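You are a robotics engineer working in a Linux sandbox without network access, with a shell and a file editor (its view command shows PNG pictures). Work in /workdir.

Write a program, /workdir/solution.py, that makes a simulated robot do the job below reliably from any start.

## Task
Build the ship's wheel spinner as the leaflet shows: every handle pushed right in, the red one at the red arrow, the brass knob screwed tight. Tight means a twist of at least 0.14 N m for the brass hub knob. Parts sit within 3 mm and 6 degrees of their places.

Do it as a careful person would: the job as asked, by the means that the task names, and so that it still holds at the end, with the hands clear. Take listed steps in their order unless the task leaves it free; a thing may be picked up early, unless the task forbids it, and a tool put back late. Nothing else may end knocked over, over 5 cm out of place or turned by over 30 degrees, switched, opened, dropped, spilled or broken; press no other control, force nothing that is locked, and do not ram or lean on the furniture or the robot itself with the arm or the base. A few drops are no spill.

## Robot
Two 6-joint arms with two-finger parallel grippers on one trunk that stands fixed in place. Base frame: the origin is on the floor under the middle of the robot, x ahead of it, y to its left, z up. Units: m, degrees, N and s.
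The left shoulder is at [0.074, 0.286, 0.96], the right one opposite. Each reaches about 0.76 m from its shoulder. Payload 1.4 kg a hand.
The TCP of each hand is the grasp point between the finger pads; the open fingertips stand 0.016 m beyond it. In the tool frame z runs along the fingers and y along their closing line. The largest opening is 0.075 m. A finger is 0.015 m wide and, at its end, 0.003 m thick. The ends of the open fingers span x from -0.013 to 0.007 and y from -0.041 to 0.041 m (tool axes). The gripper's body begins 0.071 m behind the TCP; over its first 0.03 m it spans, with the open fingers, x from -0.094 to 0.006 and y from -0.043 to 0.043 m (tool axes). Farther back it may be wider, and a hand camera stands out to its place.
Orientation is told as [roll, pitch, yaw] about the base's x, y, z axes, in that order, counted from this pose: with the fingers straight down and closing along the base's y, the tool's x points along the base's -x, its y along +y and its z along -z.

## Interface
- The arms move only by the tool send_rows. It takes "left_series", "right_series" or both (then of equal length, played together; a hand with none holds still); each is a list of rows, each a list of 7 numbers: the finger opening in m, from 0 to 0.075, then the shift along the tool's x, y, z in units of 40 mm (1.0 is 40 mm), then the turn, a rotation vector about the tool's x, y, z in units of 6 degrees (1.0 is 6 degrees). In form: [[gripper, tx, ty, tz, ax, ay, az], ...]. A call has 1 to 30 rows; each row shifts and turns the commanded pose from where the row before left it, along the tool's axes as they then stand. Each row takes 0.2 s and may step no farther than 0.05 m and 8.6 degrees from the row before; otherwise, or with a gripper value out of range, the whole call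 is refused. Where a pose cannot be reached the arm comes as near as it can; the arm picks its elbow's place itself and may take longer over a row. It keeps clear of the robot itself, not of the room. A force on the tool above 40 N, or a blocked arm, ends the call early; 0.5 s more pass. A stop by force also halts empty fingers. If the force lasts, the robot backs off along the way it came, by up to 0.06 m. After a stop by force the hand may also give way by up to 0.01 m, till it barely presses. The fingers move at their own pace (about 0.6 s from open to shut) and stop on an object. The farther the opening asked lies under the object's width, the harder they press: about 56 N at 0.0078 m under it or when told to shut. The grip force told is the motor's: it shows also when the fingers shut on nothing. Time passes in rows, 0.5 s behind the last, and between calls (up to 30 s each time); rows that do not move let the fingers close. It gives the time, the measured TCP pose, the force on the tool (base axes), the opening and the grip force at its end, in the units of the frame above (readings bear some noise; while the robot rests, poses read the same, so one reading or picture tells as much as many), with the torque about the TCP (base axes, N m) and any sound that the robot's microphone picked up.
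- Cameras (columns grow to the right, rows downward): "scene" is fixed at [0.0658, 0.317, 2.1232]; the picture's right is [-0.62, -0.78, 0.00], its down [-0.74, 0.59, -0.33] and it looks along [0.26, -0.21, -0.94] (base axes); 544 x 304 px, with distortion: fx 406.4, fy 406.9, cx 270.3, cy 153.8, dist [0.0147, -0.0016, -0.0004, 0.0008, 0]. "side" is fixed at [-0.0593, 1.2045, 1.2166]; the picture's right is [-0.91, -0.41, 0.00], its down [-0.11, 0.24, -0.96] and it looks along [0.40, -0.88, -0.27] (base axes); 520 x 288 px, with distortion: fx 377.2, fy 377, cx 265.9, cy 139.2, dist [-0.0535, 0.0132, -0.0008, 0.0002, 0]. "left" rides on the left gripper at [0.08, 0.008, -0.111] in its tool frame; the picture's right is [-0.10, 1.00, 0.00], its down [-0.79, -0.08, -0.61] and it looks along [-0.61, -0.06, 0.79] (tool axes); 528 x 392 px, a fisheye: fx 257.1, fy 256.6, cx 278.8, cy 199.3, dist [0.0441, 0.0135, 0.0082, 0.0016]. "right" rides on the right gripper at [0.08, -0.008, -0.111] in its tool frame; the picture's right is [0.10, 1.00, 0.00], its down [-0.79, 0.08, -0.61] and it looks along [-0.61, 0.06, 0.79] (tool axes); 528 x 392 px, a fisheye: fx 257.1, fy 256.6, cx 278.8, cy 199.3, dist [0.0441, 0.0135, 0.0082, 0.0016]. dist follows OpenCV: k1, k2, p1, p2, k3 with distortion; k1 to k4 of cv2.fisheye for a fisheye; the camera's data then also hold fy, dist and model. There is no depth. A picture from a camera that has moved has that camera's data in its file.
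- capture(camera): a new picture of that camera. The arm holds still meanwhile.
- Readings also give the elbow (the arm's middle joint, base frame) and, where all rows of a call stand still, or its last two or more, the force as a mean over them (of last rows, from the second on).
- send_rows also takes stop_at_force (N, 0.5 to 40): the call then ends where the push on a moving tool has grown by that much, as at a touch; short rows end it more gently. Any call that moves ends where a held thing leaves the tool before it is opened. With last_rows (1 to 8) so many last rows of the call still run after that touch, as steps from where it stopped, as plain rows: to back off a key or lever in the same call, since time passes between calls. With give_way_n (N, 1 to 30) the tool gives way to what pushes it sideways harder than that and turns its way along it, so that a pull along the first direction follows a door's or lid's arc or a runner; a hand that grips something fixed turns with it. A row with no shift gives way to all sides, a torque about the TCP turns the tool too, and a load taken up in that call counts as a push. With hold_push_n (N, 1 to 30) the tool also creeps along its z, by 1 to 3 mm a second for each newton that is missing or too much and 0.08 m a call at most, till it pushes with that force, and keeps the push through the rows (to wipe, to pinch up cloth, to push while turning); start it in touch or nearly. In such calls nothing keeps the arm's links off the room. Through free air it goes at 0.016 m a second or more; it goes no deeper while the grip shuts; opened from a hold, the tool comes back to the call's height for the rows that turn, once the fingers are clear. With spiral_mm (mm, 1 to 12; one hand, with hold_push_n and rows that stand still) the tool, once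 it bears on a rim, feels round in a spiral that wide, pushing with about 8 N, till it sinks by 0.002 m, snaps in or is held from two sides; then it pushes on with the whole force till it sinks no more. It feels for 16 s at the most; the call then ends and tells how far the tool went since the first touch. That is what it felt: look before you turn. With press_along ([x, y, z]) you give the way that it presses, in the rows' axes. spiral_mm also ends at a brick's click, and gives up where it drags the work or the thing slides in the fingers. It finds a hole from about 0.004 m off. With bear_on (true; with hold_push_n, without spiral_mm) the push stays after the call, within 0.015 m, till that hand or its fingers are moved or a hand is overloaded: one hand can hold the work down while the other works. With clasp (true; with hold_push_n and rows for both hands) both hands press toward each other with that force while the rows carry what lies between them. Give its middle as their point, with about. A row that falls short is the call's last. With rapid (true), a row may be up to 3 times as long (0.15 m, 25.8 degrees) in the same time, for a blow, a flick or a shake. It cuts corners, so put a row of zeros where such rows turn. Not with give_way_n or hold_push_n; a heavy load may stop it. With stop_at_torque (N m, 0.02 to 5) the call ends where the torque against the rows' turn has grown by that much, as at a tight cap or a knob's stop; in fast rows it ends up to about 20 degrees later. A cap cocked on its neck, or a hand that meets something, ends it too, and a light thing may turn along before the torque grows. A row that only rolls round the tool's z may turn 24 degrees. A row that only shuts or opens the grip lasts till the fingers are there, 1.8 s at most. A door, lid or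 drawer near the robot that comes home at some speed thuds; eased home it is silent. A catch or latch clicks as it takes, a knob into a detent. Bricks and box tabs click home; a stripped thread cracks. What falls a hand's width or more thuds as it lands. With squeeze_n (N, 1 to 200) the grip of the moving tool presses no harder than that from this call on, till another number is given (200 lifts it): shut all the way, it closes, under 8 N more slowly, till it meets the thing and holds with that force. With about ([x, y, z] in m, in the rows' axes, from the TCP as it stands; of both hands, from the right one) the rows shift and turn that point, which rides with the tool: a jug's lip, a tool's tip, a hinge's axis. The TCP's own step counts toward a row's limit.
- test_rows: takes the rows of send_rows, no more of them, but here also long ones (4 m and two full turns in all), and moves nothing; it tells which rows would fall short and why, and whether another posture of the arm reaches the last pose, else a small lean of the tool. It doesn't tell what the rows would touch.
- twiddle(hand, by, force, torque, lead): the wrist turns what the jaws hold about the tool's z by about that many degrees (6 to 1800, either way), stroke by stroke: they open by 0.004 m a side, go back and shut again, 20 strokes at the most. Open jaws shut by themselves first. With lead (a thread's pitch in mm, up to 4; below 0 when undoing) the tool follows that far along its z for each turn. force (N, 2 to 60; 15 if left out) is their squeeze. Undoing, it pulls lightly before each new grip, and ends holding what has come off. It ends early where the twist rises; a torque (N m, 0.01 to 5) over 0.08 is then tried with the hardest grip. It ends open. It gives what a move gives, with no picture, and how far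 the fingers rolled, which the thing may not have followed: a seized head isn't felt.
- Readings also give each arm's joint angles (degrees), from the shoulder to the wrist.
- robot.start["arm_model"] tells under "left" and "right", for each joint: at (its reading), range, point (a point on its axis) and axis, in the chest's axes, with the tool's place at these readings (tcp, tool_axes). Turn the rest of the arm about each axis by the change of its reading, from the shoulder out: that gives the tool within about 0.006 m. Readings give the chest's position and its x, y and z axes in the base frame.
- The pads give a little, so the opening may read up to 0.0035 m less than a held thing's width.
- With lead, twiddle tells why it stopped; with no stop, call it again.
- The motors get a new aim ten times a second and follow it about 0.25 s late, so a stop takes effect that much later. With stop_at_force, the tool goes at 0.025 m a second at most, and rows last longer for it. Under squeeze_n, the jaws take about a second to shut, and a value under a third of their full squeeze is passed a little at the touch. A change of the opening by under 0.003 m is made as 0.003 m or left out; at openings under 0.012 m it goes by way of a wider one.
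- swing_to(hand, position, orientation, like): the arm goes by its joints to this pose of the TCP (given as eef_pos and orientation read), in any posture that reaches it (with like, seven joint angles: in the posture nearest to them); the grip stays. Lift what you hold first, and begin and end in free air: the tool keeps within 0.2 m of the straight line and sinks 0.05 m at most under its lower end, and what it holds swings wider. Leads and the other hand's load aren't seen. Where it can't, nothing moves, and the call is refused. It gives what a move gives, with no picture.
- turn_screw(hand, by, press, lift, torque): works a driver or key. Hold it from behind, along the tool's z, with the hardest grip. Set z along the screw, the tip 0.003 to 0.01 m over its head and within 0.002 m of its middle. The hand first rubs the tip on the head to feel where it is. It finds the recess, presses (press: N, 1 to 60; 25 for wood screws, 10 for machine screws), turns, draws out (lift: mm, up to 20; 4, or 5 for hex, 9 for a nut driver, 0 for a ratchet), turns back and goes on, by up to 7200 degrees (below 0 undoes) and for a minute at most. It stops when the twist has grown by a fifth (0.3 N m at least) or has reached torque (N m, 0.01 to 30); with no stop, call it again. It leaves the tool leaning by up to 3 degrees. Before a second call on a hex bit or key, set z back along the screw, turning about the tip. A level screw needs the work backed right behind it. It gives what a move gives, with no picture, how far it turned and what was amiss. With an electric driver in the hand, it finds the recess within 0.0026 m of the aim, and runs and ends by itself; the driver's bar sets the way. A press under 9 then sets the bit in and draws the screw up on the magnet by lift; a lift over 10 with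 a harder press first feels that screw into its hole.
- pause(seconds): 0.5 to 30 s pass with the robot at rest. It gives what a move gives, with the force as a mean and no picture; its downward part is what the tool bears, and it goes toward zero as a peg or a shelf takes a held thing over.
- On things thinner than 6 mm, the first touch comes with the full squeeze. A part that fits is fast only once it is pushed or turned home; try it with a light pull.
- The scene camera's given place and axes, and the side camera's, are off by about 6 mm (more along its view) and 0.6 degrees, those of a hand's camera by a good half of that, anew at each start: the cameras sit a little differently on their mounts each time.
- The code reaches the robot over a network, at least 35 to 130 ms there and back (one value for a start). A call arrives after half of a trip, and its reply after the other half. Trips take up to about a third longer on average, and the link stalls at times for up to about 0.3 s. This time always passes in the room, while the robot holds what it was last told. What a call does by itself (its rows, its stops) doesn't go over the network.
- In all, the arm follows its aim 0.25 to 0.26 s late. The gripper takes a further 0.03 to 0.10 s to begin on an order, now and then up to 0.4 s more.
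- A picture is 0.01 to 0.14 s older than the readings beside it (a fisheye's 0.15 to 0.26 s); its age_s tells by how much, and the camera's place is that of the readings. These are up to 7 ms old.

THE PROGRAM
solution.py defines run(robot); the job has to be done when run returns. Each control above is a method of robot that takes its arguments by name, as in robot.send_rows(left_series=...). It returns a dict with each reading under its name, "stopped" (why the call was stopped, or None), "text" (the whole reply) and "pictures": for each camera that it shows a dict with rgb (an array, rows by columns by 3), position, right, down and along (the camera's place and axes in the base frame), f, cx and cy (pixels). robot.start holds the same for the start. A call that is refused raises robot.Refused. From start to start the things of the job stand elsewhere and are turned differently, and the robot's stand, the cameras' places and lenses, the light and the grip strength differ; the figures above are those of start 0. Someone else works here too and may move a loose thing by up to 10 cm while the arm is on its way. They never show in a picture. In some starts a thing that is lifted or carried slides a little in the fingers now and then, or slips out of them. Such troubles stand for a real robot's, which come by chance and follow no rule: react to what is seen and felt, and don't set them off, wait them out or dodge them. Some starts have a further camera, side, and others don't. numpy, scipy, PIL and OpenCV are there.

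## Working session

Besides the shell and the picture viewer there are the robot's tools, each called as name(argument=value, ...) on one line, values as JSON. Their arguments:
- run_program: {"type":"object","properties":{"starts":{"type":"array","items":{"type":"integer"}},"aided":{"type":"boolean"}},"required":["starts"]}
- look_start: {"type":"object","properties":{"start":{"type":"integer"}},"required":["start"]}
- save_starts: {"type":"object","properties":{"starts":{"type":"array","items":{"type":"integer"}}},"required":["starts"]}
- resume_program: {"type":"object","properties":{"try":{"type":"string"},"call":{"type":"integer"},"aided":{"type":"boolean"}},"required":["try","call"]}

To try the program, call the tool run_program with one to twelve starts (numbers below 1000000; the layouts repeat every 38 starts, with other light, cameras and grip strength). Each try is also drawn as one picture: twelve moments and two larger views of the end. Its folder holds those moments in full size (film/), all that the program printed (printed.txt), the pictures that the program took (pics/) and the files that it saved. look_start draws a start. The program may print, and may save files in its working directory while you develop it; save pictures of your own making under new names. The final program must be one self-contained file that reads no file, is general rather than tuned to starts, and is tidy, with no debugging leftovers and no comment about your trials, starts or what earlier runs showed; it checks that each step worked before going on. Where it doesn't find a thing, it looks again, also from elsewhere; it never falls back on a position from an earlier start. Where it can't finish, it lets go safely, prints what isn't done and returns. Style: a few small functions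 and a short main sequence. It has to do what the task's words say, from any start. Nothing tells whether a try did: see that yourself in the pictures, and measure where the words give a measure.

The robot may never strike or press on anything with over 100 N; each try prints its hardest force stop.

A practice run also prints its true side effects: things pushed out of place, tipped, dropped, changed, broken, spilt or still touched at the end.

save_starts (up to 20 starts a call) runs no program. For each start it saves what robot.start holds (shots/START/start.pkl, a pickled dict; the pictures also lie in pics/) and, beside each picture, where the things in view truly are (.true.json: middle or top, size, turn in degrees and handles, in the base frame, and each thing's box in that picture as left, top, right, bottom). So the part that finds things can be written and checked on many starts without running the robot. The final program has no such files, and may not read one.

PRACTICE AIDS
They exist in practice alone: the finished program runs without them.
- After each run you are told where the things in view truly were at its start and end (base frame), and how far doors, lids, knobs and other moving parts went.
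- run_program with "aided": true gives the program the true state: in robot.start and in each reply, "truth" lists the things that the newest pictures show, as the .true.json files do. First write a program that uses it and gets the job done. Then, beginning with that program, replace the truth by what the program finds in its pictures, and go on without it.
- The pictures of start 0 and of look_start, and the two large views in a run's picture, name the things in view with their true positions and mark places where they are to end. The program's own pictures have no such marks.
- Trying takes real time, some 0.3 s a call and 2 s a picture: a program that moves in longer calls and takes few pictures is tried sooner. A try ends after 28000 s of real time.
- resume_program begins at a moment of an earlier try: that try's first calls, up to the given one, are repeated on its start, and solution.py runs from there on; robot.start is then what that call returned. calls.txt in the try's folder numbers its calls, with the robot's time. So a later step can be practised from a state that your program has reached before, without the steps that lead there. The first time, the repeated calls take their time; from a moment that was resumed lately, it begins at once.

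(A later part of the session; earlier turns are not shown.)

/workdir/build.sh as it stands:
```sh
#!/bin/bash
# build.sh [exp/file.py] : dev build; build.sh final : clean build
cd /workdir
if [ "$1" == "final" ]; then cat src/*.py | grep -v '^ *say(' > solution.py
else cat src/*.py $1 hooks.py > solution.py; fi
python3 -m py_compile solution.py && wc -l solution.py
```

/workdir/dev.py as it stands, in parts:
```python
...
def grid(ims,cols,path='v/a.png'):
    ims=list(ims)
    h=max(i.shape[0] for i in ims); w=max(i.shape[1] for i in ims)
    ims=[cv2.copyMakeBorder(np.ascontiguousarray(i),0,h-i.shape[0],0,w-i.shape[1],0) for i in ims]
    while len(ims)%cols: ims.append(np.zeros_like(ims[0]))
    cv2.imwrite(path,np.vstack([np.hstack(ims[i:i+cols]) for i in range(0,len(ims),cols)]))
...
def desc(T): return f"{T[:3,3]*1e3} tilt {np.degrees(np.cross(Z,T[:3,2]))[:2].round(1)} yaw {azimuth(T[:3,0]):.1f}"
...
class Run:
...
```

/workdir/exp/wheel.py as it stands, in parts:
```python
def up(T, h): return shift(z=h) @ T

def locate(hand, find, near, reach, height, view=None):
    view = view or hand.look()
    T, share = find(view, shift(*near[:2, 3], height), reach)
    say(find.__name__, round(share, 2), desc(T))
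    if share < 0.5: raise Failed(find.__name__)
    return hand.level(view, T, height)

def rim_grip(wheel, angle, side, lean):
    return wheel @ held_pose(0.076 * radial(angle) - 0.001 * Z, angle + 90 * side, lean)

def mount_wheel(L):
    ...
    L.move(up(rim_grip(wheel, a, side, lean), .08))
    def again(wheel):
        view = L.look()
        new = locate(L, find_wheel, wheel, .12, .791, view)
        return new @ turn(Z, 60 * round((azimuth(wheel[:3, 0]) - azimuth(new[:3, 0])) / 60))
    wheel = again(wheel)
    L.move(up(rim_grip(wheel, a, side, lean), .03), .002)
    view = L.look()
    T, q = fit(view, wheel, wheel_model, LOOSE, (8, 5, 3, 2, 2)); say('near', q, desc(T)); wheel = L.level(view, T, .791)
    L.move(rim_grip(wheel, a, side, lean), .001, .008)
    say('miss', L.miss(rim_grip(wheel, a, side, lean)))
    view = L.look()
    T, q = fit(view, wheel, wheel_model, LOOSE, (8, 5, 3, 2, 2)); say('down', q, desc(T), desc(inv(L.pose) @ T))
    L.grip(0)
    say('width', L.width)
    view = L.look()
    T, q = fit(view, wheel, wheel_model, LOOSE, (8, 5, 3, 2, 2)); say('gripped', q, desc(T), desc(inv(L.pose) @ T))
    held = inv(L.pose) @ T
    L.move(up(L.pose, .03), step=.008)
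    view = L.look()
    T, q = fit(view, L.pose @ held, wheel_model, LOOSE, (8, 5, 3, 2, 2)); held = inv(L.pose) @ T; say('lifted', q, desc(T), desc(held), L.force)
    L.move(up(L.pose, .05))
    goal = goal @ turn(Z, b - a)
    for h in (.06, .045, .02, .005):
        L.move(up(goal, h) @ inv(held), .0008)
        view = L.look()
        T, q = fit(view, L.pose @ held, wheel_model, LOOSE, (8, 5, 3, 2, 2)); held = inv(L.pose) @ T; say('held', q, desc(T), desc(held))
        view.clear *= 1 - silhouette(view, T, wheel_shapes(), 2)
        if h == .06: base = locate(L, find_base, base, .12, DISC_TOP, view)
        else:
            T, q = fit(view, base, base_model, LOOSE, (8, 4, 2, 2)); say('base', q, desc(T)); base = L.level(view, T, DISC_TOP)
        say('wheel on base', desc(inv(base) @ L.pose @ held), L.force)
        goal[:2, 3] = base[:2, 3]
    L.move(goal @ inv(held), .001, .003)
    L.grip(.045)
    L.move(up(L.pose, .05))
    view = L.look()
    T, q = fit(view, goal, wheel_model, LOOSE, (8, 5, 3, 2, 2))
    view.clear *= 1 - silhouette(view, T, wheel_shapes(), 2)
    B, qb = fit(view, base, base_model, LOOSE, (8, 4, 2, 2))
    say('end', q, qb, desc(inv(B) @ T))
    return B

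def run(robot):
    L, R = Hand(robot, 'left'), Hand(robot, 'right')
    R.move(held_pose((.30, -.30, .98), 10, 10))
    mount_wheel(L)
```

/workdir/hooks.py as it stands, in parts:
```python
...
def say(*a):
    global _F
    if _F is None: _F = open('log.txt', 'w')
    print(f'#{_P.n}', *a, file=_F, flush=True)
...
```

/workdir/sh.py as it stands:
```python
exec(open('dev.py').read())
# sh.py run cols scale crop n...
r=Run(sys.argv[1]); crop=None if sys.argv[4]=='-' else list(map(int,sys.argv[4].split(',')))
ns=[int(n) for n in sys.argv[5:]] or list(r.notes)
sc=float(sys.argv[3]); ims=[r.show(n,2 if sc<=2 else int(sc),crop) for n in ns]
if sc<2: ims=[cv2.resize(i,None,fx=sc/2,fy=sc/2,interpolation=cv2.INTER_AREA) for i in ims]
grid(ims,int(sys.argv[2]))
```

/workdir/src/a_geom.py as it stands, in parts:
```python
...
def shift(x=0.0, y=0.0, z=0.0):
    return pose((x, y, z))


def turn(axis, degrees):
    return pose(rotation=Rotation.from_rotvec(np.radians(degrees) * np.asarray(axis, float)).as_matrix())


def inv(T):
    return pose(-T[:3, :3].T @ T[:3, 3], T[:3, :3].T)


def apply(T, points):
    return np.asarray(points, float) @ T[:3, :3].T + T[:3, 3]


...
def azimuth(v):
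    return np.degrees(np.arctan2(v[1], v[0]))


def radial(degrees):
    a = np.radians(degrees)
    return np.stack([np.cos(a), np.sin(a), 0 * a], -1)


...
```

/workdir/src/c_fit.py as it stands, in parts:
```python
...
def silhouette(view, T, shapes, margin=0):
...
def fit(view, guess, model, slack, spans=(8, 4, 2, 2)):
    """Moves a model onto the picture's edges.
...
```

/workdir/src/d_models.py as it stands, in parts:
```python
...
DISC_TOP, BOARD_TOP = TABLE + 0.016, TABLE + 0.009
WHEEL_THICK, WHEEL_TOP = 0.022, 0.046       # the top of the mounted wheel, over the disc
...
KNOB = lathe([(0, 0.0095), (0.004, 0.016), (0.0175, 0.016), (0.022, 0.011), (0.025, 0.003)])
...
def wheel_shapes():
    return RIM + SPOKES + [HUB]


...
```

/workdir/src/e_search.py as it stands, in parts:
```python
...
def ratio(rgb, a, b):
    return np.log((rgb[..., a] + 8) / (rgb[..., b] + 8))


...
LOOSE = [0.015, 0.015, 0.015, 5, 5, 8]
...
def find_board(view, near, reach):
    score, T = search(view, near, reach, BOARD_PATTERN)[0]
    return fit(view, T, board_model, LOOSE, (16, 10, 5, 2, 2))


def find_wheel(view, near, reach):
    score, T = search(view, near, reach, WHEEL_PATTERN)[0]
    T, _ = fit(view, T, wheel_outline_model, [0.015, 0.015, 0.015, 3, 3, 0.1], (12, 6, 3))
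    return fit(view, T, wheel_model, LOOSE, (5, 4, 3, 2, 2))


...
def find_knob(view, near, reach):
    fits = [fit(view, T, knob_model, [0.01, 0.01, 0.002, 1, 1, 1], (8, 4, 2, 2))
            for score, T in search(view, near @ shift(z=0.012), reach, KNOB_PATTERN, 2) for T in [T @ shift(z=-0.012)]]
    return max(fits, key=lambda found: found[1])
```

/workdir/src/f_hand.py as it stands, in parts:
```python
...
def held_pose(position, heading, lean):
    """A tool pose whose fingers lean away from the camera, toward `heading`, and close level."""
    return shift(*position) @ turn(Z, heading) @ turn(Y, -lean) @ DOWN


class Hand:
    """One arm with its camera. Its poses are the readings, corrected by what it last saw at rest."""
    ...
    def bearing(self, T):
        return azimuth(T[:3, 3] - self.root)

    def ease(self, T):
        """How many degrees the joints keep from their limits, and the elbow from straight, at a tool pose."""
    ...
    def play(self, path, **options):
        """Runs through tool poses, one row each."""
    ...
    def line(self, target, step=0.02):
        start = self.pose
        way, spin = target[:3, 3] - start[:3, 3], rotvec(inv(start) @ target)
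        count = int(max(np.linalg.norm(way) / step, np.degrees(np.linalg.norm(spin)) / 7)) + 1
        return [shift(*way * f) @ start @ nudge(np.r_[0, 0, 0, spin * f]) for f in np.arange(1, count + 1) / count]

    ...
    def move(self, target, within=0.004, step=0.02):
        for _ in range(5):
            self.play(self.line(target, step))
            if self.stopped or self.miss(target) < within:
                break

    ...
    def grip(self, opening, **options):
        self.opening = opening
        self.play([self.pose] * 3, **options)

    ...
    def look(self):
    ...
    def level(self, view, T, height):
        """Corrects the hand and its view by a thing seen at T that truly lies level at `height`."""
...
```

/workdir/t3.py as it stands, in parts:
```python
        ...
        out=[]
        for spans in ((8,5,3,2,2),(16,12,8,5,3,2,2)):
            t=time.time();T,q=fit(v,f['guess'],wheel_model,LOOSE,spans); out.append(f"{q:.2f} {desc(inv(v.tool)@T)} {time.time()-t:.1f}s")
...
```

View /workdir/v/a.png

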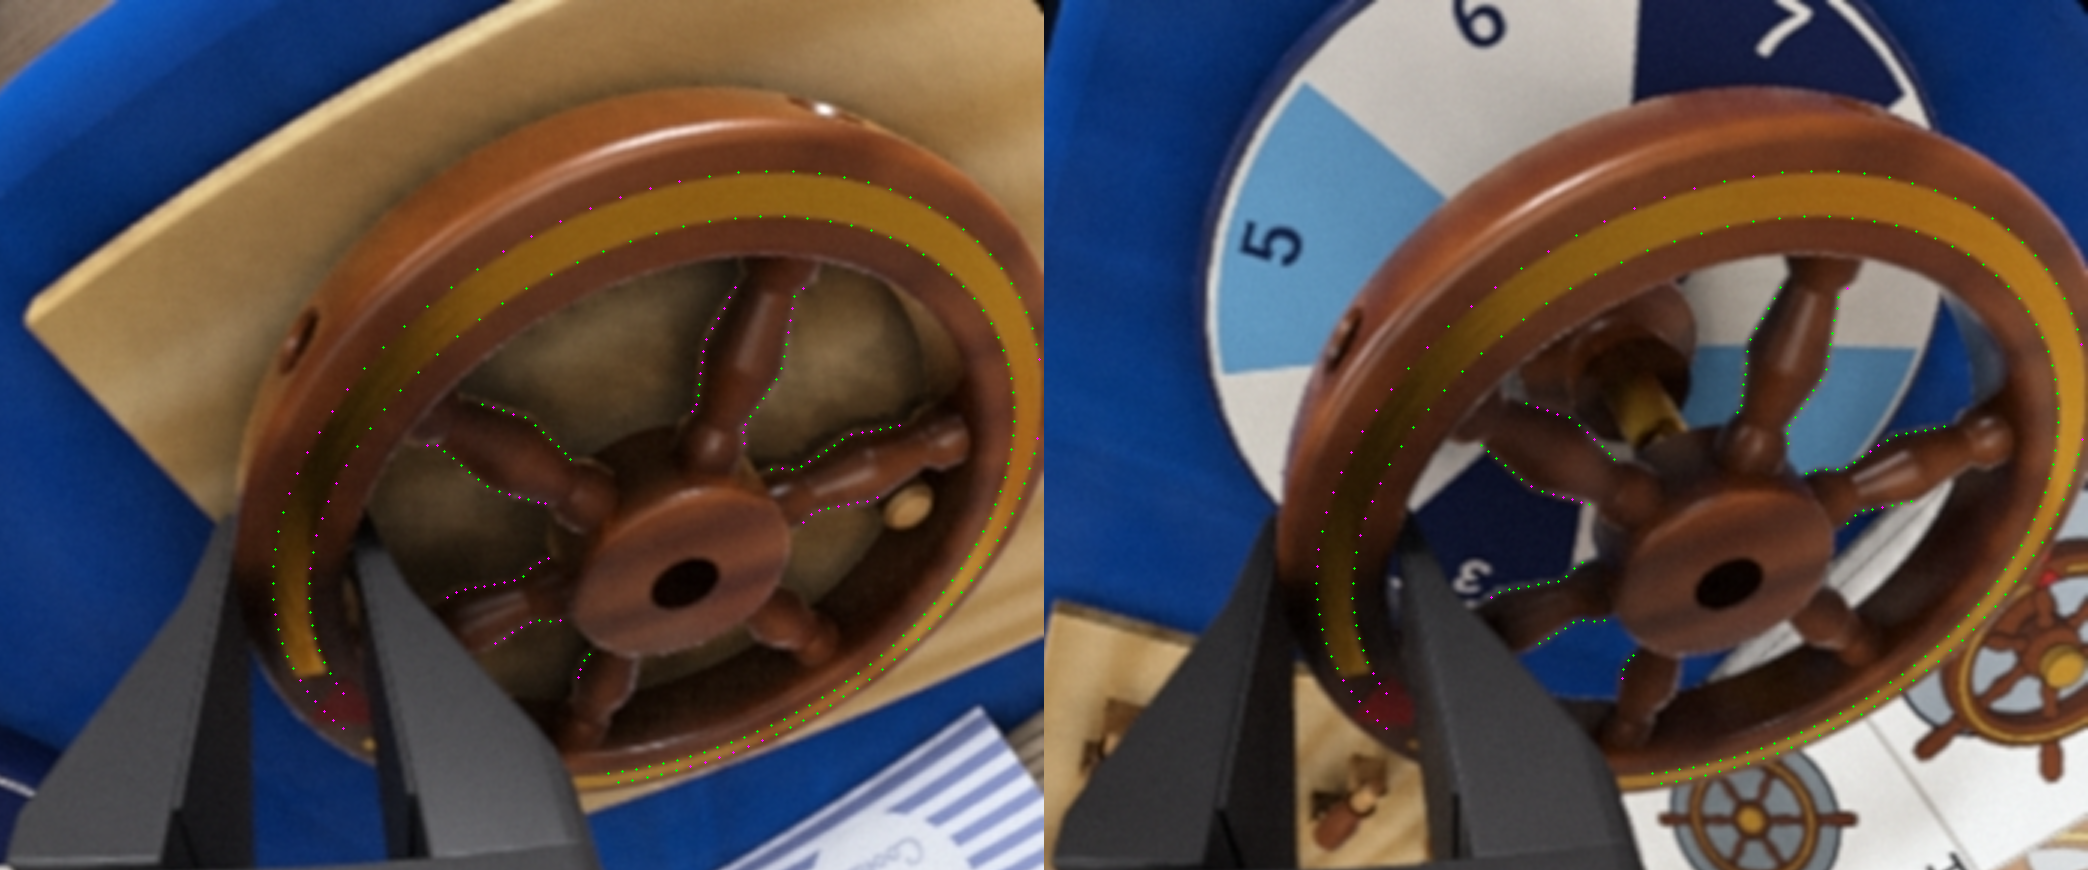

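```bash
cd /workdir && python3 - <<'EOF'
s=open('exp/wheel.py').read()
s=s[:s.index('def run(robot)')].replace('(8, 5, 3, 2, 2)','(16,12,8,5,3,2,2)').replace("return wheel @ held_pose(0.076 * radial(angle) - 0.001 * Z, angle + 90 * side, lean)","return wheel @ held_pose(0.0755 * radial(angle) - 0.001 * Z - 0.007 * radial(angle + 90 * side), angle + 90 * side, lean)").replace("(.06, .045, .02, .005)","(.06, .042, .029)").replace("L.move(goal @ inv(held), .001, .003)","L.play(L.line(goal @ inv(held), .003))")
s+='''
def knob_grip(knob, heading, lean):
    return held_pose(knob[:3, 3] + 0.0115 * Z, heading, lean) @ shift(z=-0.010)

def see_knob(hand, near, view=None):
    view = view or hand.look()
    T, q = fit(view, near, knob_model, [.01, .01, .005, 2, 2, 1], (16, 10, 6, 3, 2, 2))
    say('knob', round(q, 2), desc(T), 'in hand', desc(inv(hand.pose) @ T))
    return shift(*T[:3, 3]) @ turn(Z, azimuth(near[:3, 0]))

def pick_knob(hand, knob, heading, lean):
    hand.opening = .05
    hand.move(up(knob_grip(knob, heading, lean), .07))
    view = hand.look()
    T, q = find_board(view, hand.board, .1); say('board', q, desc(T))
    if q > .6: hand.board = hand.level(view, T, BOARD_TOP)
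    knob, q = find_knob(view, knob, .1); say('find knob', q, desc(knob))
    hand.move(up(knob_grip(knob, heading, lean), .03), .002)
    knob = see_knob(hand, knob)
    hand.move(knob_grip(knob, heading, lean), .001, .008)
    knob = see_knob(hand, knob)
    hand.grip(0); say('width', hand.width)
    knob = see_knob(hand, knob)
    held = inv(hand.pose) @ knob
    hand.move(up(hand.pose, .05))
    return inv(hand.pose) @ see_knob(hand, hand.pose @ held)

def run(robot):
    L, R = Hand(robot, 'left'), Hand(robot, 'right')
    R.move(held_pose((.33, -.20, .98), 15, 10))
    view = R.look()
    board = R.board = L.board = locate(R, find_board, shift(.46, -.2), .2, BOARD_TOP, view)
    knob, q = find_knob(view, board @ shift(.1, .03), .12); say('knob', q, desc(knob))
    base = mount_wheel(L)
    L.move(held_pose((.35, .25, .95), -15, 10))
    heading = R.bearing(knob)
    lean = next(p for p in (10, 15, 20, 25, 30, 35, 40) if min(R.ease(up(knob_grip(knob, heading, p), h)) for h in (0, .07)) > 8)
    say('lean', lean)
    held = pick_knob(R, knob, heading, lean)
    spot = shift(*apply(board, (-.115, .175, -.009)))
    T = knob_grip(spot, R.bearing(spot), lean)
    R.move(up(T, .06)); R.move(up(T, .02))
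    k = see_knob(R, R.pose @ held)
    view = R.look(); T2, q = find_board(view, R.board, .1); say('board', q, desc(T2))
    R.play(R.line(up(R.pose, -.03), .003), stop_at_force=4); say('down', desc(R.pose), R.force)
    R.grip(.05)
    R.move(up(R.pose, .05))
    spot = see_knob(R, spot)
    R.move(held_pose((.33, -.25, .98), 15, 10))
    lean = 20
    held = pick_knob(L, spot, L.bearing(spot), lean)
    L.move(up(L.pose, .06))
    head = L.bearing(base)
    for h in (.05, .025, .016):
        goal = shift(*base[:2, 3], DISC_TOP + WHEEL_TOP + h)
        L.move(knob_grip(goal, head + 30, lean), .001)
        view = L.look()
        view.clear *= 1 - silhouette(view, L.pose @ held, [KNOB], 3)
        W, q = find_wheel(view, shift(*base[:2, 3], DISC_TOP + WHEEL_TOP), .03); say('wheel', q, desc(W))
        W = L.level(view, W, DISC_TOP + WHEEL_TOP)
        view.clear *= 1 - silhouette(view, W, wheel_shapes(), 2)
        B, q = fit(view, shift(*W[:2, 3], DISC_TOP) @ turn(Z, azimuth(base[:3, 0])), base_model, LOOSE); say('base', q, desc(B)); base = B
        k = see_knob(L, L.pose @ held); held = inv(L.pose) @ k
        say('knob on base', desc(inv(B) @ k))
    L.move(shift(*(base[:2, 3] - k[:2, 3]), 0) @ L.pose, .0005)
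    L.play(L.line(up(L.pose, -.008), .002), stop_at_force=4)
    k = see_knob(L, L.pose @ held); say(L.force, desc(inv(base) @ k))
    c = base[:3, 3]
    def spin(T, a): return shift(*c) @ turn(Z, a) @ shift(*-c) @ T
    for i in range(8):
        L.play([spin(L.pose, -a) for a in np.arange(7.5, 61, 7.5)], stop_at_torque=.2)
        say('stroke', desc(L.pose), L.force, L.torque)
        L.grip(.045)
        view = L.look()
        k = see_knob(L, k, view)
        view.clear *= 1 - silhouette(view, k, [KNOB], 3)
        W, q = find_wheel(view, shift(*base[:2, 3], DISC_TOP + WHEEL_TOP), .03); say('wheel', q, desc(W), 'knob on wheel', desc(inv(W) @ k))
        c = k[:3, 3]
        L.move(knob_grip(k, head + 30, lean), .001)
        L.grip(0)
    L.grip(.045)
    L.move(up(L.pose, .05))
    L.look()
'''
open('exp/knob.py','w').write(s)
EOF
./build.sh exp/knob.py
```

```text
776 solution.py
```

run_program(starts=[0], aided=true)

```text
start 0: the program ran to its end; ended at 240 s after 203 calls; force stops 0; side effects: none; picture: runs/009_start0/film.png
truly, at the start (base frame, m): numbered spinner base middle [0.515, 0.097, 0.797], turned -84.0 degrees; ship wheel middle [0.475, 0.397, 0.78], turned -86.0 degrees; wheel handle middle [0.432, -0.152, 0.788], turned 172.0 degrees; wheel handle middle [0.432, -0.277, 0.788], turned 172.0 degrees; wheel handle middle [0.49, -0.152, 0.788], turned 172.0 degrees; red wheel handle middle [0.49, -0.277, 0.788], turned 172.0 degrees; wheel handle middle [0.548, -0.152, 0.788], turned 172.0 degrees; wheel handle middle [0.548, -0.277, 0.788], turned 172.0 degrees; brass hub knob middle [0.625, -0.181, 0.781], turned -116.0 degrees; handle board middle [0.512, -0.215, 0.773], turned -90.0 degrees
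truly, at the end (base frame, m): numbered spinner base middle [0.515, 0.097, 0.797], turned -84.0 degrees; ship wheel middle [0.515, 0.097, 0.811], turned -124.0 degrees; wheel handle middle [0.433, -0.152, 0.788], turned -180.0 degrees; wheel handle middle [0.433, -0.277, 0.788], turned -180.0 degrees; wheel handle middle [0.491, -0.152, 0.788], turned -180.0 degrees; red wheel handle middle [0.491, -0.277, 0.788], turned -180.0 degrees; wheel handle middle [0.549, -0.152, 0.788], turned -180.0 degrees; wheel handle middle [0.549, -0.277, 0.788], turned -180.0 degrees; brass hub knob middle [0.551, 0.061, 0.791], turned -121.0 degrees; spinner leaflet middle [0.77, 0.08, 0.893], turned -90.0 degrees; handle board middle [0.512, -0.216, 0.773], turned -90.0 degrees; wheel board middle [0.499, 0.446, 0.771], turned -89.0 degrees; marshmallow pop middle [0.973, 0.069, 0.874], turned -90.0 degrees; marshmallow pop middle [0.973, 0.092, 0.873], turned -90.0 degrees; marshmallow pop middle [0.973, 0.047, 0.868], turned -89.0 degrees; marshmallow pop middle [0.973, 0.116, 0.868], turned -91.0 degrees
calls 203 cpu 21 robot time 239.5
```

```bash
cd /workdir && cut -c1-230 runs/009_start0/log.txt
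```

```text
#3 find_board 0.97 [ 518.7 -215.1  777. ] tilt [ 1.4 -1.8] yaw -3.0
#3 knob 0.5925925925925926 [ 625.7 -193.   768.9] tilt [0. 0.] yaw -3.0
#6 find_base 1.0 [526.9  91.7 788. ] tilt [-3.4 -1.9] yaw 168.6
#9 find_wheel 0.95 [485.6 420.9 791.6] tilt [ 2.6 -1. ] yaw 39.2
#9 grip 210 210 1 10 38.43911772046021 27.736444653860367
#13 find_wheel 0.86 [472.1 400.  790.9] tilt [-0.9 -0. ] yaw 39.3
#17 near 0.7704402515723271 [471.8 399.7 791.3] tilt [-0.2  0.3] yaw 39.3
#19 miss 0.000871668149668661
#21 down 0.7269503546099291 [472.1 400.3 791. ] tilt [ 0.1 -0. ] yaw 39.3 [-6.6 76.1 -0.5] tilt [  0.1 -10. ] yaw 119.7
#22 width 0.0221
#24 gripped 0.7306397306397306 [472.9 399.1 791.1] tilt [ 0.2 -0.1] yaw 38.6 [-7.7 75.2 -0.9] tilt [ 0.2 -9.7] yaw 120.5
#27 lifted 0.6632996632996633 [471.2 398.8 816.5] tilt [-0.3  0.4] yaw 38.6 [-7.6 75.2 -0.9] tilt [ 0.3 -9.7] yaw 120.5 [ 1.  -0.2 -5.6]
#33 held 0.8108108108108109 [520.2 103.9 882.2] tilt [0.1 0. ] yaw -0.0 [-7.6 75.2 -1.1] tilt [ 0.3 -9.7] yaw 120.4
#33 find_base 0.99 [508.6  91.9 775.5] tilt [-1.2  1.4] yaw 168.3
#33 wheel on base [ -6.9 -11.4 107.2] tilt [-1.6  1.1] yaw -168.3 [ 5.5 -2.8 -1.2]
#40 held 0.8581081081081081 [510.9  94.8 863.1] tilt [-0.1  0.3] yaw 0.5 [-7.5 75.3 -1.2] tilt [ 0.1 -9.6] yaw 120.1
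#40 base 0.9885057471264368 [510.7  96.  776. ] tilt [-0.3  0.1] yaw 168.6
#40 wheel on base [-0.3  1.6 87. ] tilt [-0.1 -0.2] yaw -168.1 [ 1.4 -1.7 -3.5]
#47 held 0.7676767676767676 [509.3  97.4 846.8] tilt [0.2 0.4] yaw 0.2 [-7.5 75.3 -1.2] tilt [ 0.3 -9.6] yaw 120.0
#47 base 0.989010989010989 [511.2  97.4 775.7] tilt [-0.1  0. ] yaw 168.6
#47 wheel on base [ 1.8  0.5 71.2] tilt [-0.2 -0.5] yaw -168.4 [ 5.1 -3.8 -2.1]
#53 end 0.793002915451895 1.0 [ 0.   0.3 45.8] tilt [-0.1  0.9] yaw -165.9
#54 lean 25
#57 board 0.9166666666666666 [ 514.1 -206.8  771.4] tilt [ 0.3 -0.7] yaw -2.7
#57 find knob 0.8428571428571429 [ 631.6 -177.7  765.9] tilt [-0.1  0.5] yaw -3.0
#62 knob 0.76 [ 630.  -175.3  766. ] tilt [-0.3  1. ] yaw -3.0 in hand [19.2  2.3 46.1] tilt [ -0.4 -25.3] yaw -164.9
#69 knob 0.69 [ 628.  -175.3  768.2] tilt [-0.5 -0.1] yaw -3.0 in hand [ 6.5 -0.1 17.2] tilt [ -0.4 -24.6] yaw -164.9
#70 width 0.0307
#72 knob 0.64 [ 630.7 -174.2  766.5] tilt [-0.1  0.4] yaw -3.0 in hand [ 5.7  0.4 21.2] tilt [  0.  -24.8] yaw -164.8
#77 knob 0.55 [ 629.2 -173.9  817.7] tilt [0.5 0.6] yaw -2.7 in hand [ 6.1 -0.1 20.8] tilt [  0.4 -24.6] yaw -164.8
#83 knob 0.34 [397.7 -47.2 788.9] tilt [ 0.6 -1.2] yaw 23.3 in hand [12.3 -1.2  6.3] tilt [ -0. -23.] yaw -165.0
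#85 board 0.6947368421052632 [ 482.1 -211.3  766.8] tilt [1.1 0.4] yaw -3.1
#86   send_rows stopped: stopped in row 9 (right hand): the force on the tool changed by as much as was asked; the commanded pose now lies on the row's line, as far along as the tool go
#86 down [402.1 -43.7 779.8] tilt [-14.2  19.1] yaw -142.9 [-4.1 -2.2  0.7]
#90 knob 0.77 [403.9 -40.2 756.3] tilt [-0.   0.3] yaw 0.0 in hand [28.4  2.5 66.7] tilt [  0.2 -24.4] yaw -140.2
#94 board 0.898876404494382 [ 519.2 -220.2  773. ] tilt [-1.3  1.1] yaw 4.0
#94 find knob 0.8095238095238095 [404.8 -69.3 754.1] tilt [0.2 0.2] yaw -0.0
#97 knob 0.75 [402.8 -69.7 754.9] tilt [0.5 0.7] yaw 0.0 in hand [14.9 -0.3 48.5] tilt [ -0.8 -20.4] yaw 132.8
#104 knob 0.19 [405.5 -74.4 752.4] tilt [-0.2  0.2] yaw -0.0 in hand [-0.2 -0.5 25.3] tilt [  0.2 -19.3] yaw 133.7
#105 width 0.0302
#107 knob 0.37 [399.7 -80.5 753. ] tilt [0.1 0.1] yaw -0.0 in hand [-0.1 -2.3 25.7] tilt [  1.9 -19.4] yaw 133.5
#111 knob 0.67 [397.3 -72.6 798.9] tilt [ 0.5 -1.2] yaw 0.2 in hand [ 8.6  0.1 26.4] tilt [  1.9 -18.9] yaw 133.6
#116 wheel 0.7964071856287425 [521.5  94.3 821.6] tilt [ 0.7 -2.2] yaw 2.1
#116 base 0.9885057471264368 [518.5  93.6 775.9] tilt [0.1 0.4] yaw 168.3
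#118 knob 0.84 [504.   95.8 869.3] tilt [-0.   3.2] yaw 51.0 in hand [10.3 -0.1 22.6] tilt [  0.9 -20.2] yaw 133.2
#118 knob on base [15.3  0.7 93.3] tilt [0.  0.4] yaw -117.2
#125 wheel 0.7667638483965015 [518.1  90.3 822.9] tilt [-0.4 -0.2] yaw 1.8
#125 base 0.987012987012987 [517.9  90.8 775.7] tilt [0.  0.4] yaw 167.9
#127 knob 0.44 [500.4  93.8 853.1] tilt [ 2.1 -3.2] yaw 50.9 in hand [16.2  1.2  5. ] tilt [  0.8 -16. ] yaw 133.9
#127 knob on base [18.3  0.8 77.2] tilt [-0.   0.4] yaw -116.9
#130 wheel 0.7267080745341615 [517.4  90.3 822.4] tilt [-0.1  0. ] yaw 1.7
#130 base 1.0 [517.3  90.5 775.7] tilt [0.1 0.4] yaw 167.8
#132 knob 0.53 [494.5  89.6 854.3] tilt [-0.8 -0.9] yaw 50.7 in hand [20.3  0.7 -1.9] tilt [ -1.  -18.9] yaw 133.1
#132 knob on base [22.6  5.7 78.5] tilt [0.  0.4] yaw -117.1
#138   send_rows stopped: stopped in row 2 (left hand): the force on the tool changed by as much as was asked; the commanded pose now lies on the row's line, as far along as the tool got
#140 knob 0.52 [527.3  91.  840.1] tilt [0.5 1.2] yaw 50.7 in hand [14.   0.3 13.6] tilt [  0.5 -20.5] yaw 133.1
#140 [-3.5  1.3 -2.5] [-9.3 -2.6 64.5] tilt [0.  0.4] yaw -117.1
#141 stroke [530.6  75.8 858.8] tilt [15.4 12.2] yaw 125.8 [-8.1  3.8 -1.5] [-0.03 -0.11  0.07]
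#144 knob 0.24 [531.5  80.1 834.4] tilt [0.4 0.4] yaw 50.7 in hand [12.   2.5 22.6] tilt [ -0.7 -20.4] yaw 76.0
#144 wheel 0.83 [511.9  90.6 822.1] tilt [0.4 1.5] yaw 1.1 knob on wheel [ 19.1 -10.8  12.9] tilt [-0.5 -1.5] yaw 49.6
#147 stroke [529.8  83.7 856.7] tilt [15.9 11.2] yaw 125.4 [-10.7   4.    0. ] [ 0.03 -0.08  0.11]
#150 knob 0.35 [536.7  75.2 826.7] tilt [0.7 0.7] yaw 50.7 in hand [-1.3  1.7 30.9] tilt [ -0.1 -20.2] yaw 75.7
#150 wheel 0.8193548387096774 [513.3  92.  822.7] tilt [0.6 1.3] yaw 1.5 knob on wheel [ 22.9 -17.3   4.7] tilt [-0.6 -1.3] yaw 49.2
#154 stroke [536.6  79.1 849.2] tilt [15.  12.1] yaw 126.0 [ 3.1 -2.5  0.7] [0.03 0.06 0.06]
#157 knob 0.39 [538.7  72.1 823.6] tilt [0.4 1. ] yaw 50.7 in hand [-0.  -1.3 24.1] tilt [ -1.  -19.8] yaw 76.0
#157 wheel 0.7887788778877888 [513.4  91.7 823. ] tilt [0.6 1.4] yaw 1.4 knob on wheel [ 24.8 -20.3   1.5] tilt [-0.6 -1.4] yaw 49.3
#164 stroke [538.4  75.3 842.9] tilt [15.6 12.3] yaw 126.4 [ 0.5 -0.6  1.4] [ 0.   -0.01  0.08]
#167 knob 0.29 [538.   73.7 823.3] tilt [-0.   0.3] yaw 50.7 in hand [ 3.6 -0.1 17.1] tilt [ -0.5 -19.6] yaw 76.5
#167 wheel 0.7818791946308725 [513.4  91.6 823.2] tilt [0.5 1.4] yaw 1.5 knob on wheel [ 24.1 -18.5   0.8] tilt [-0.6 -1.4] yaw 49.2
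#171 stroke [537.3  77.8 843.7] tilt [15.3 12.2] yaw 126.5 [-9.7  3.  -0.9] [ 0.03 -0.06  0.08]
#174 knob 0.3 [541.   69.8 820.9] tilt [0.2 0.2] yaw 50.7 in hand [-0.5 -1.9 23.8] tilt [ -0.5 -19.6] yaw 76.4
#174 wheel 0.7792642140468228 [513.   91.  822.8] tilt [0.6 1.4] yaw 1.4 knob on wheel [ 27.5 -21.9  -1. ] tilt [-0.6 -1.4] yaw 49.3
#178 stroke [538.3  72.3 841.9] tilt [15.6 12.1] yaw 126.2 [-0.1 -0.5  1.1] [ 0.06 -0.05  0.07]
#181 knob 0.23 [540.3  70.5 821.6] tilt [-0.   0.2] yaw 50.7 in hand [ 4.8  0.6 20.1] tilt [ -0.6 -19.7] yaw 76.3
#181 wheel 0.8178694158075601 [512.6  91.3 823. ] tilt [0.6 1.5] yaw 1.4 knob on wheel [ 27.1 -21.5  -0.4] tilt [-0.6 -1.5] yaw 49.3
#184 stroke [538.1  74.1 842.8] tilt [15.5 11.4] yaw 125.8 [ 4.2 -1.6  0.6] [ 0.05 -0.02  0.1 ]
#187 knob 0.31 [539.7  69.4 821.3] tilt [0.  0.7] yaw 50.7 in hand [ 2.  -0.1 21.1] tilt [ -0.4 -19.6] yaw 75.7
#187 wheel 0.8013468013468014 [512.7  91.1 822.9] tilt [0.5 1.4] yaw 1.4 knob on wheel [ 26.5 -22.4  -0.8] tilt [-0.6 -1.4] yaw 49.3
#191 stroke [539.1  72.  841. ] tilt [15.5 11.9] yaw 126.3 [ 6.2 -4.2  0.1] [0.1  0.01 0.08]
#194 knob 0.25 [540.8  69.5 820.8] tilt [0.1 0.3] yaw 50.7 in hand [ 2.8  0.5 18.6] tilt [ -0.3 -19.7] yaw 76.3
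#194 wheel 0.793918918918919 [513.2  91.2 823.3] tilt [0.4 1.4] yaw 0.8 knob on wheel [ 27.3 -22.2  -1.6] tilt [-0.5 -1.4] yaw 49.9
```

```bash
cd /workdir && python3 sh.py runs/009_start0 5 3 200,110,340,260 62 69 72 77 83 90 97 104 107 111 118 127 132 140 144
```

```text
(no output)
```

View /workdir/v/a.png

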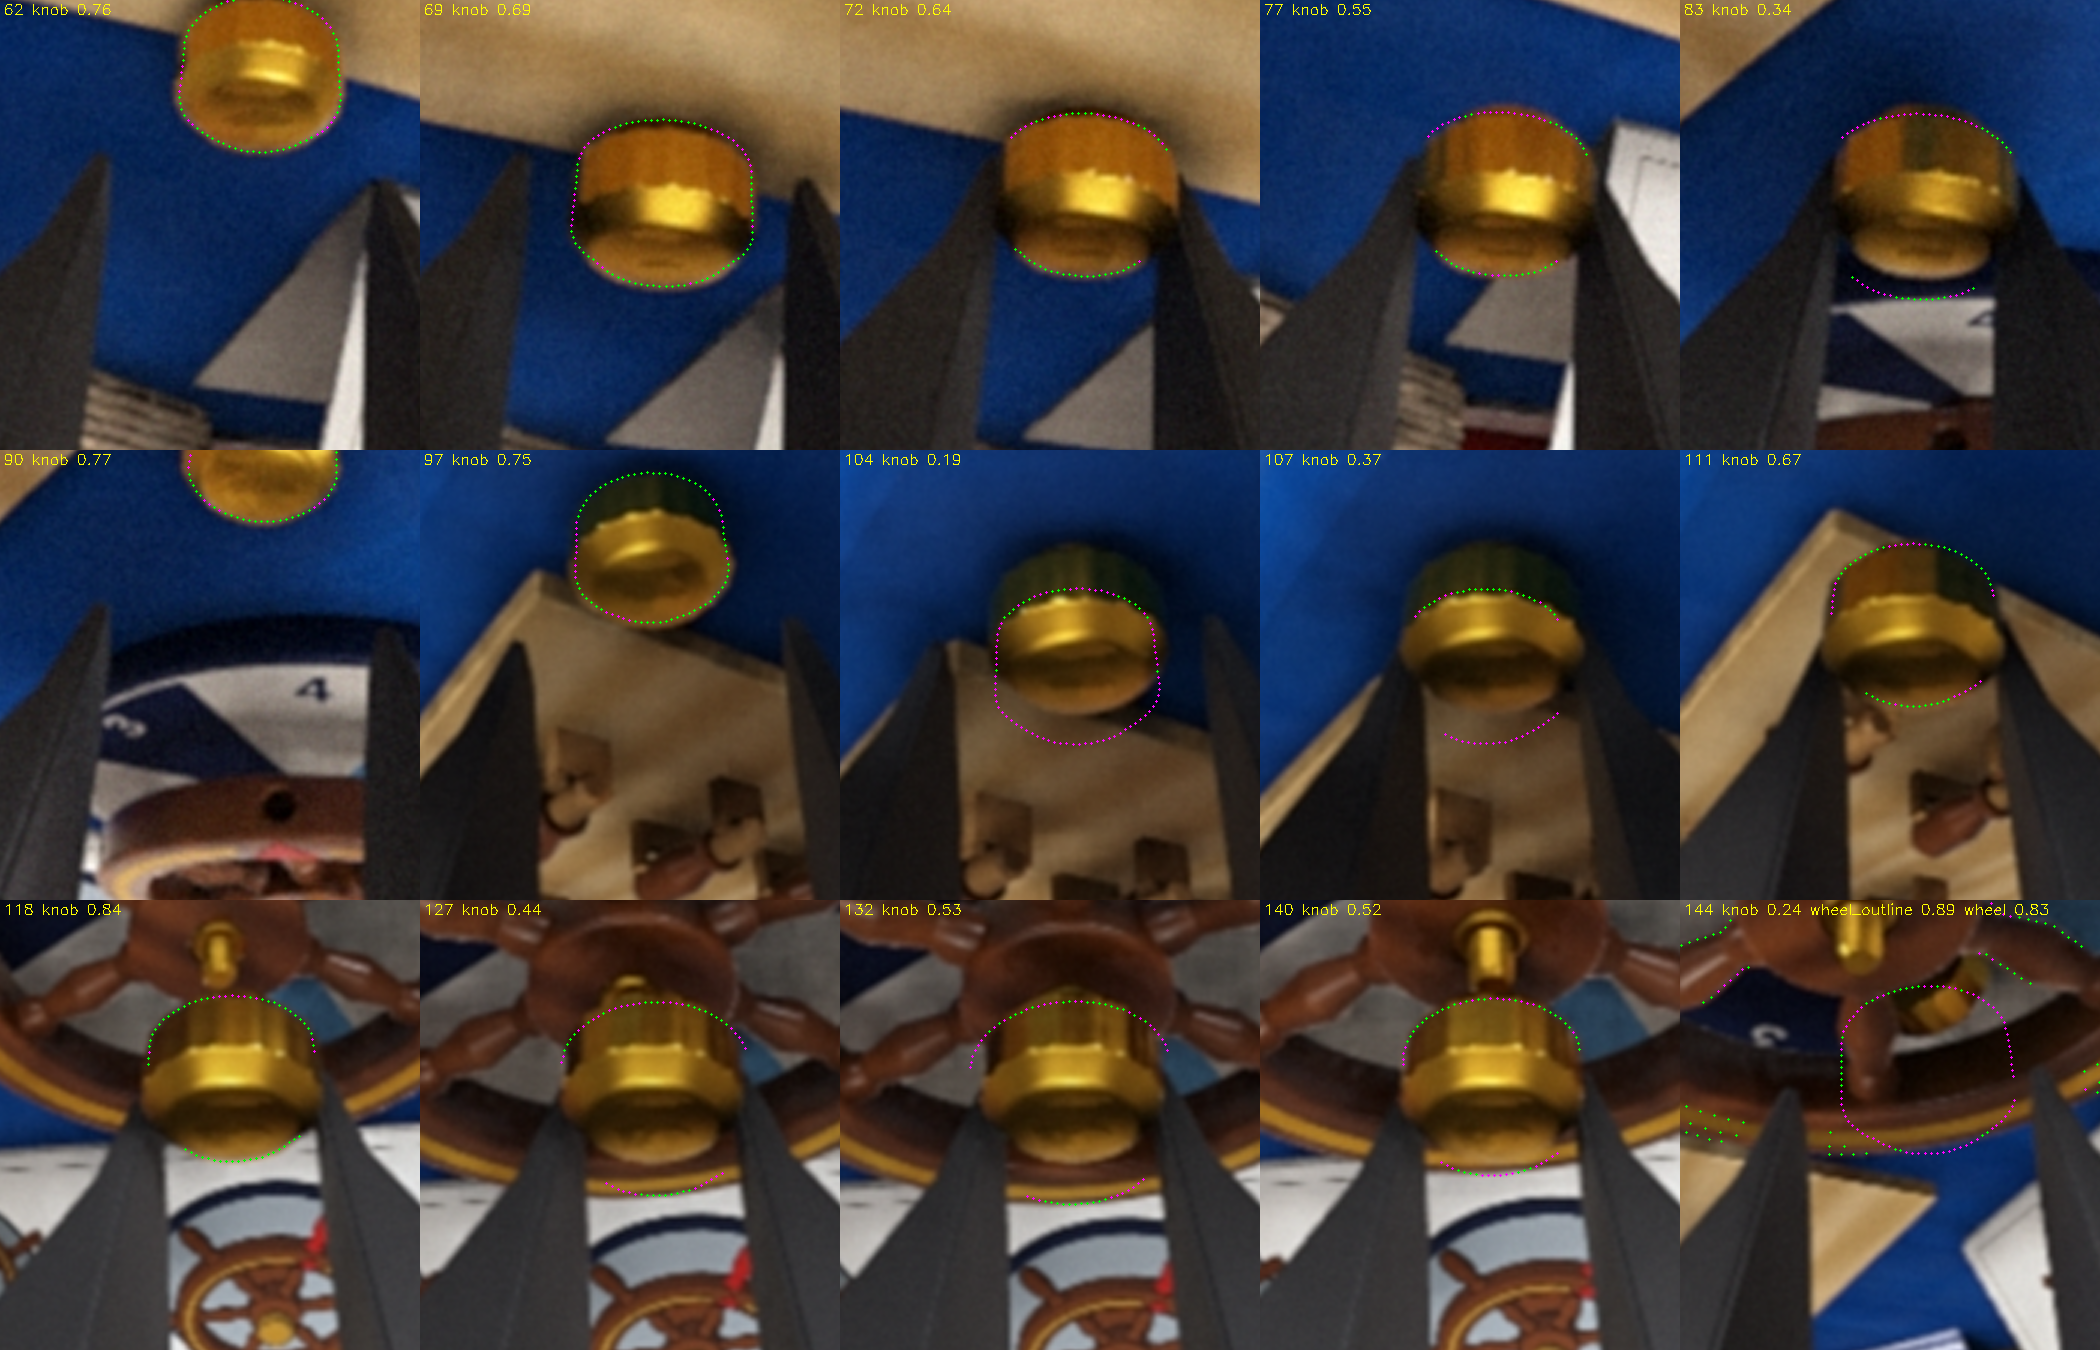

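```bash
cd /workdir && cat > t4.py <<'EOF'
exec(open('dev.py').read())
r=Run('runs/009_start0'); ims=[]
for n in (69,83,104,111,127):
    v=r.view(n); c=v.rgb[130:215,228:325]
    up=lambda a:cv2.resize(a,None,fx=4.2,fy=4.2,interpolation=cv2.INTER_CUBIC)
    ims.append(np.clip(up((c/255)**.6*255),0,255).astype(np.uint8)[::-1,::-1,::-1])
for k in range(2):
  for n in (69,83,104,111,127):
    v=r.view(n); c=v.rgb[130:215,228:325]
    m=ratio(c,1,2)*80+90 if k==0 else np.sqrt(sum(cv2.Sobel(c[...,i],-1,1,0)**2+cv2.Sobel(c[...,i],-1,0,1)**2 for i in range(3)))*.9
    ims.append(cv2.cvtColor(np.clip(up(m),0,255).astype(np.uint8)[::-1,::-1],cv2.COLOR_GRAY2BGR))
grid(ims,5)
EOF
python3 t4.py
```

```text
(no output)
```

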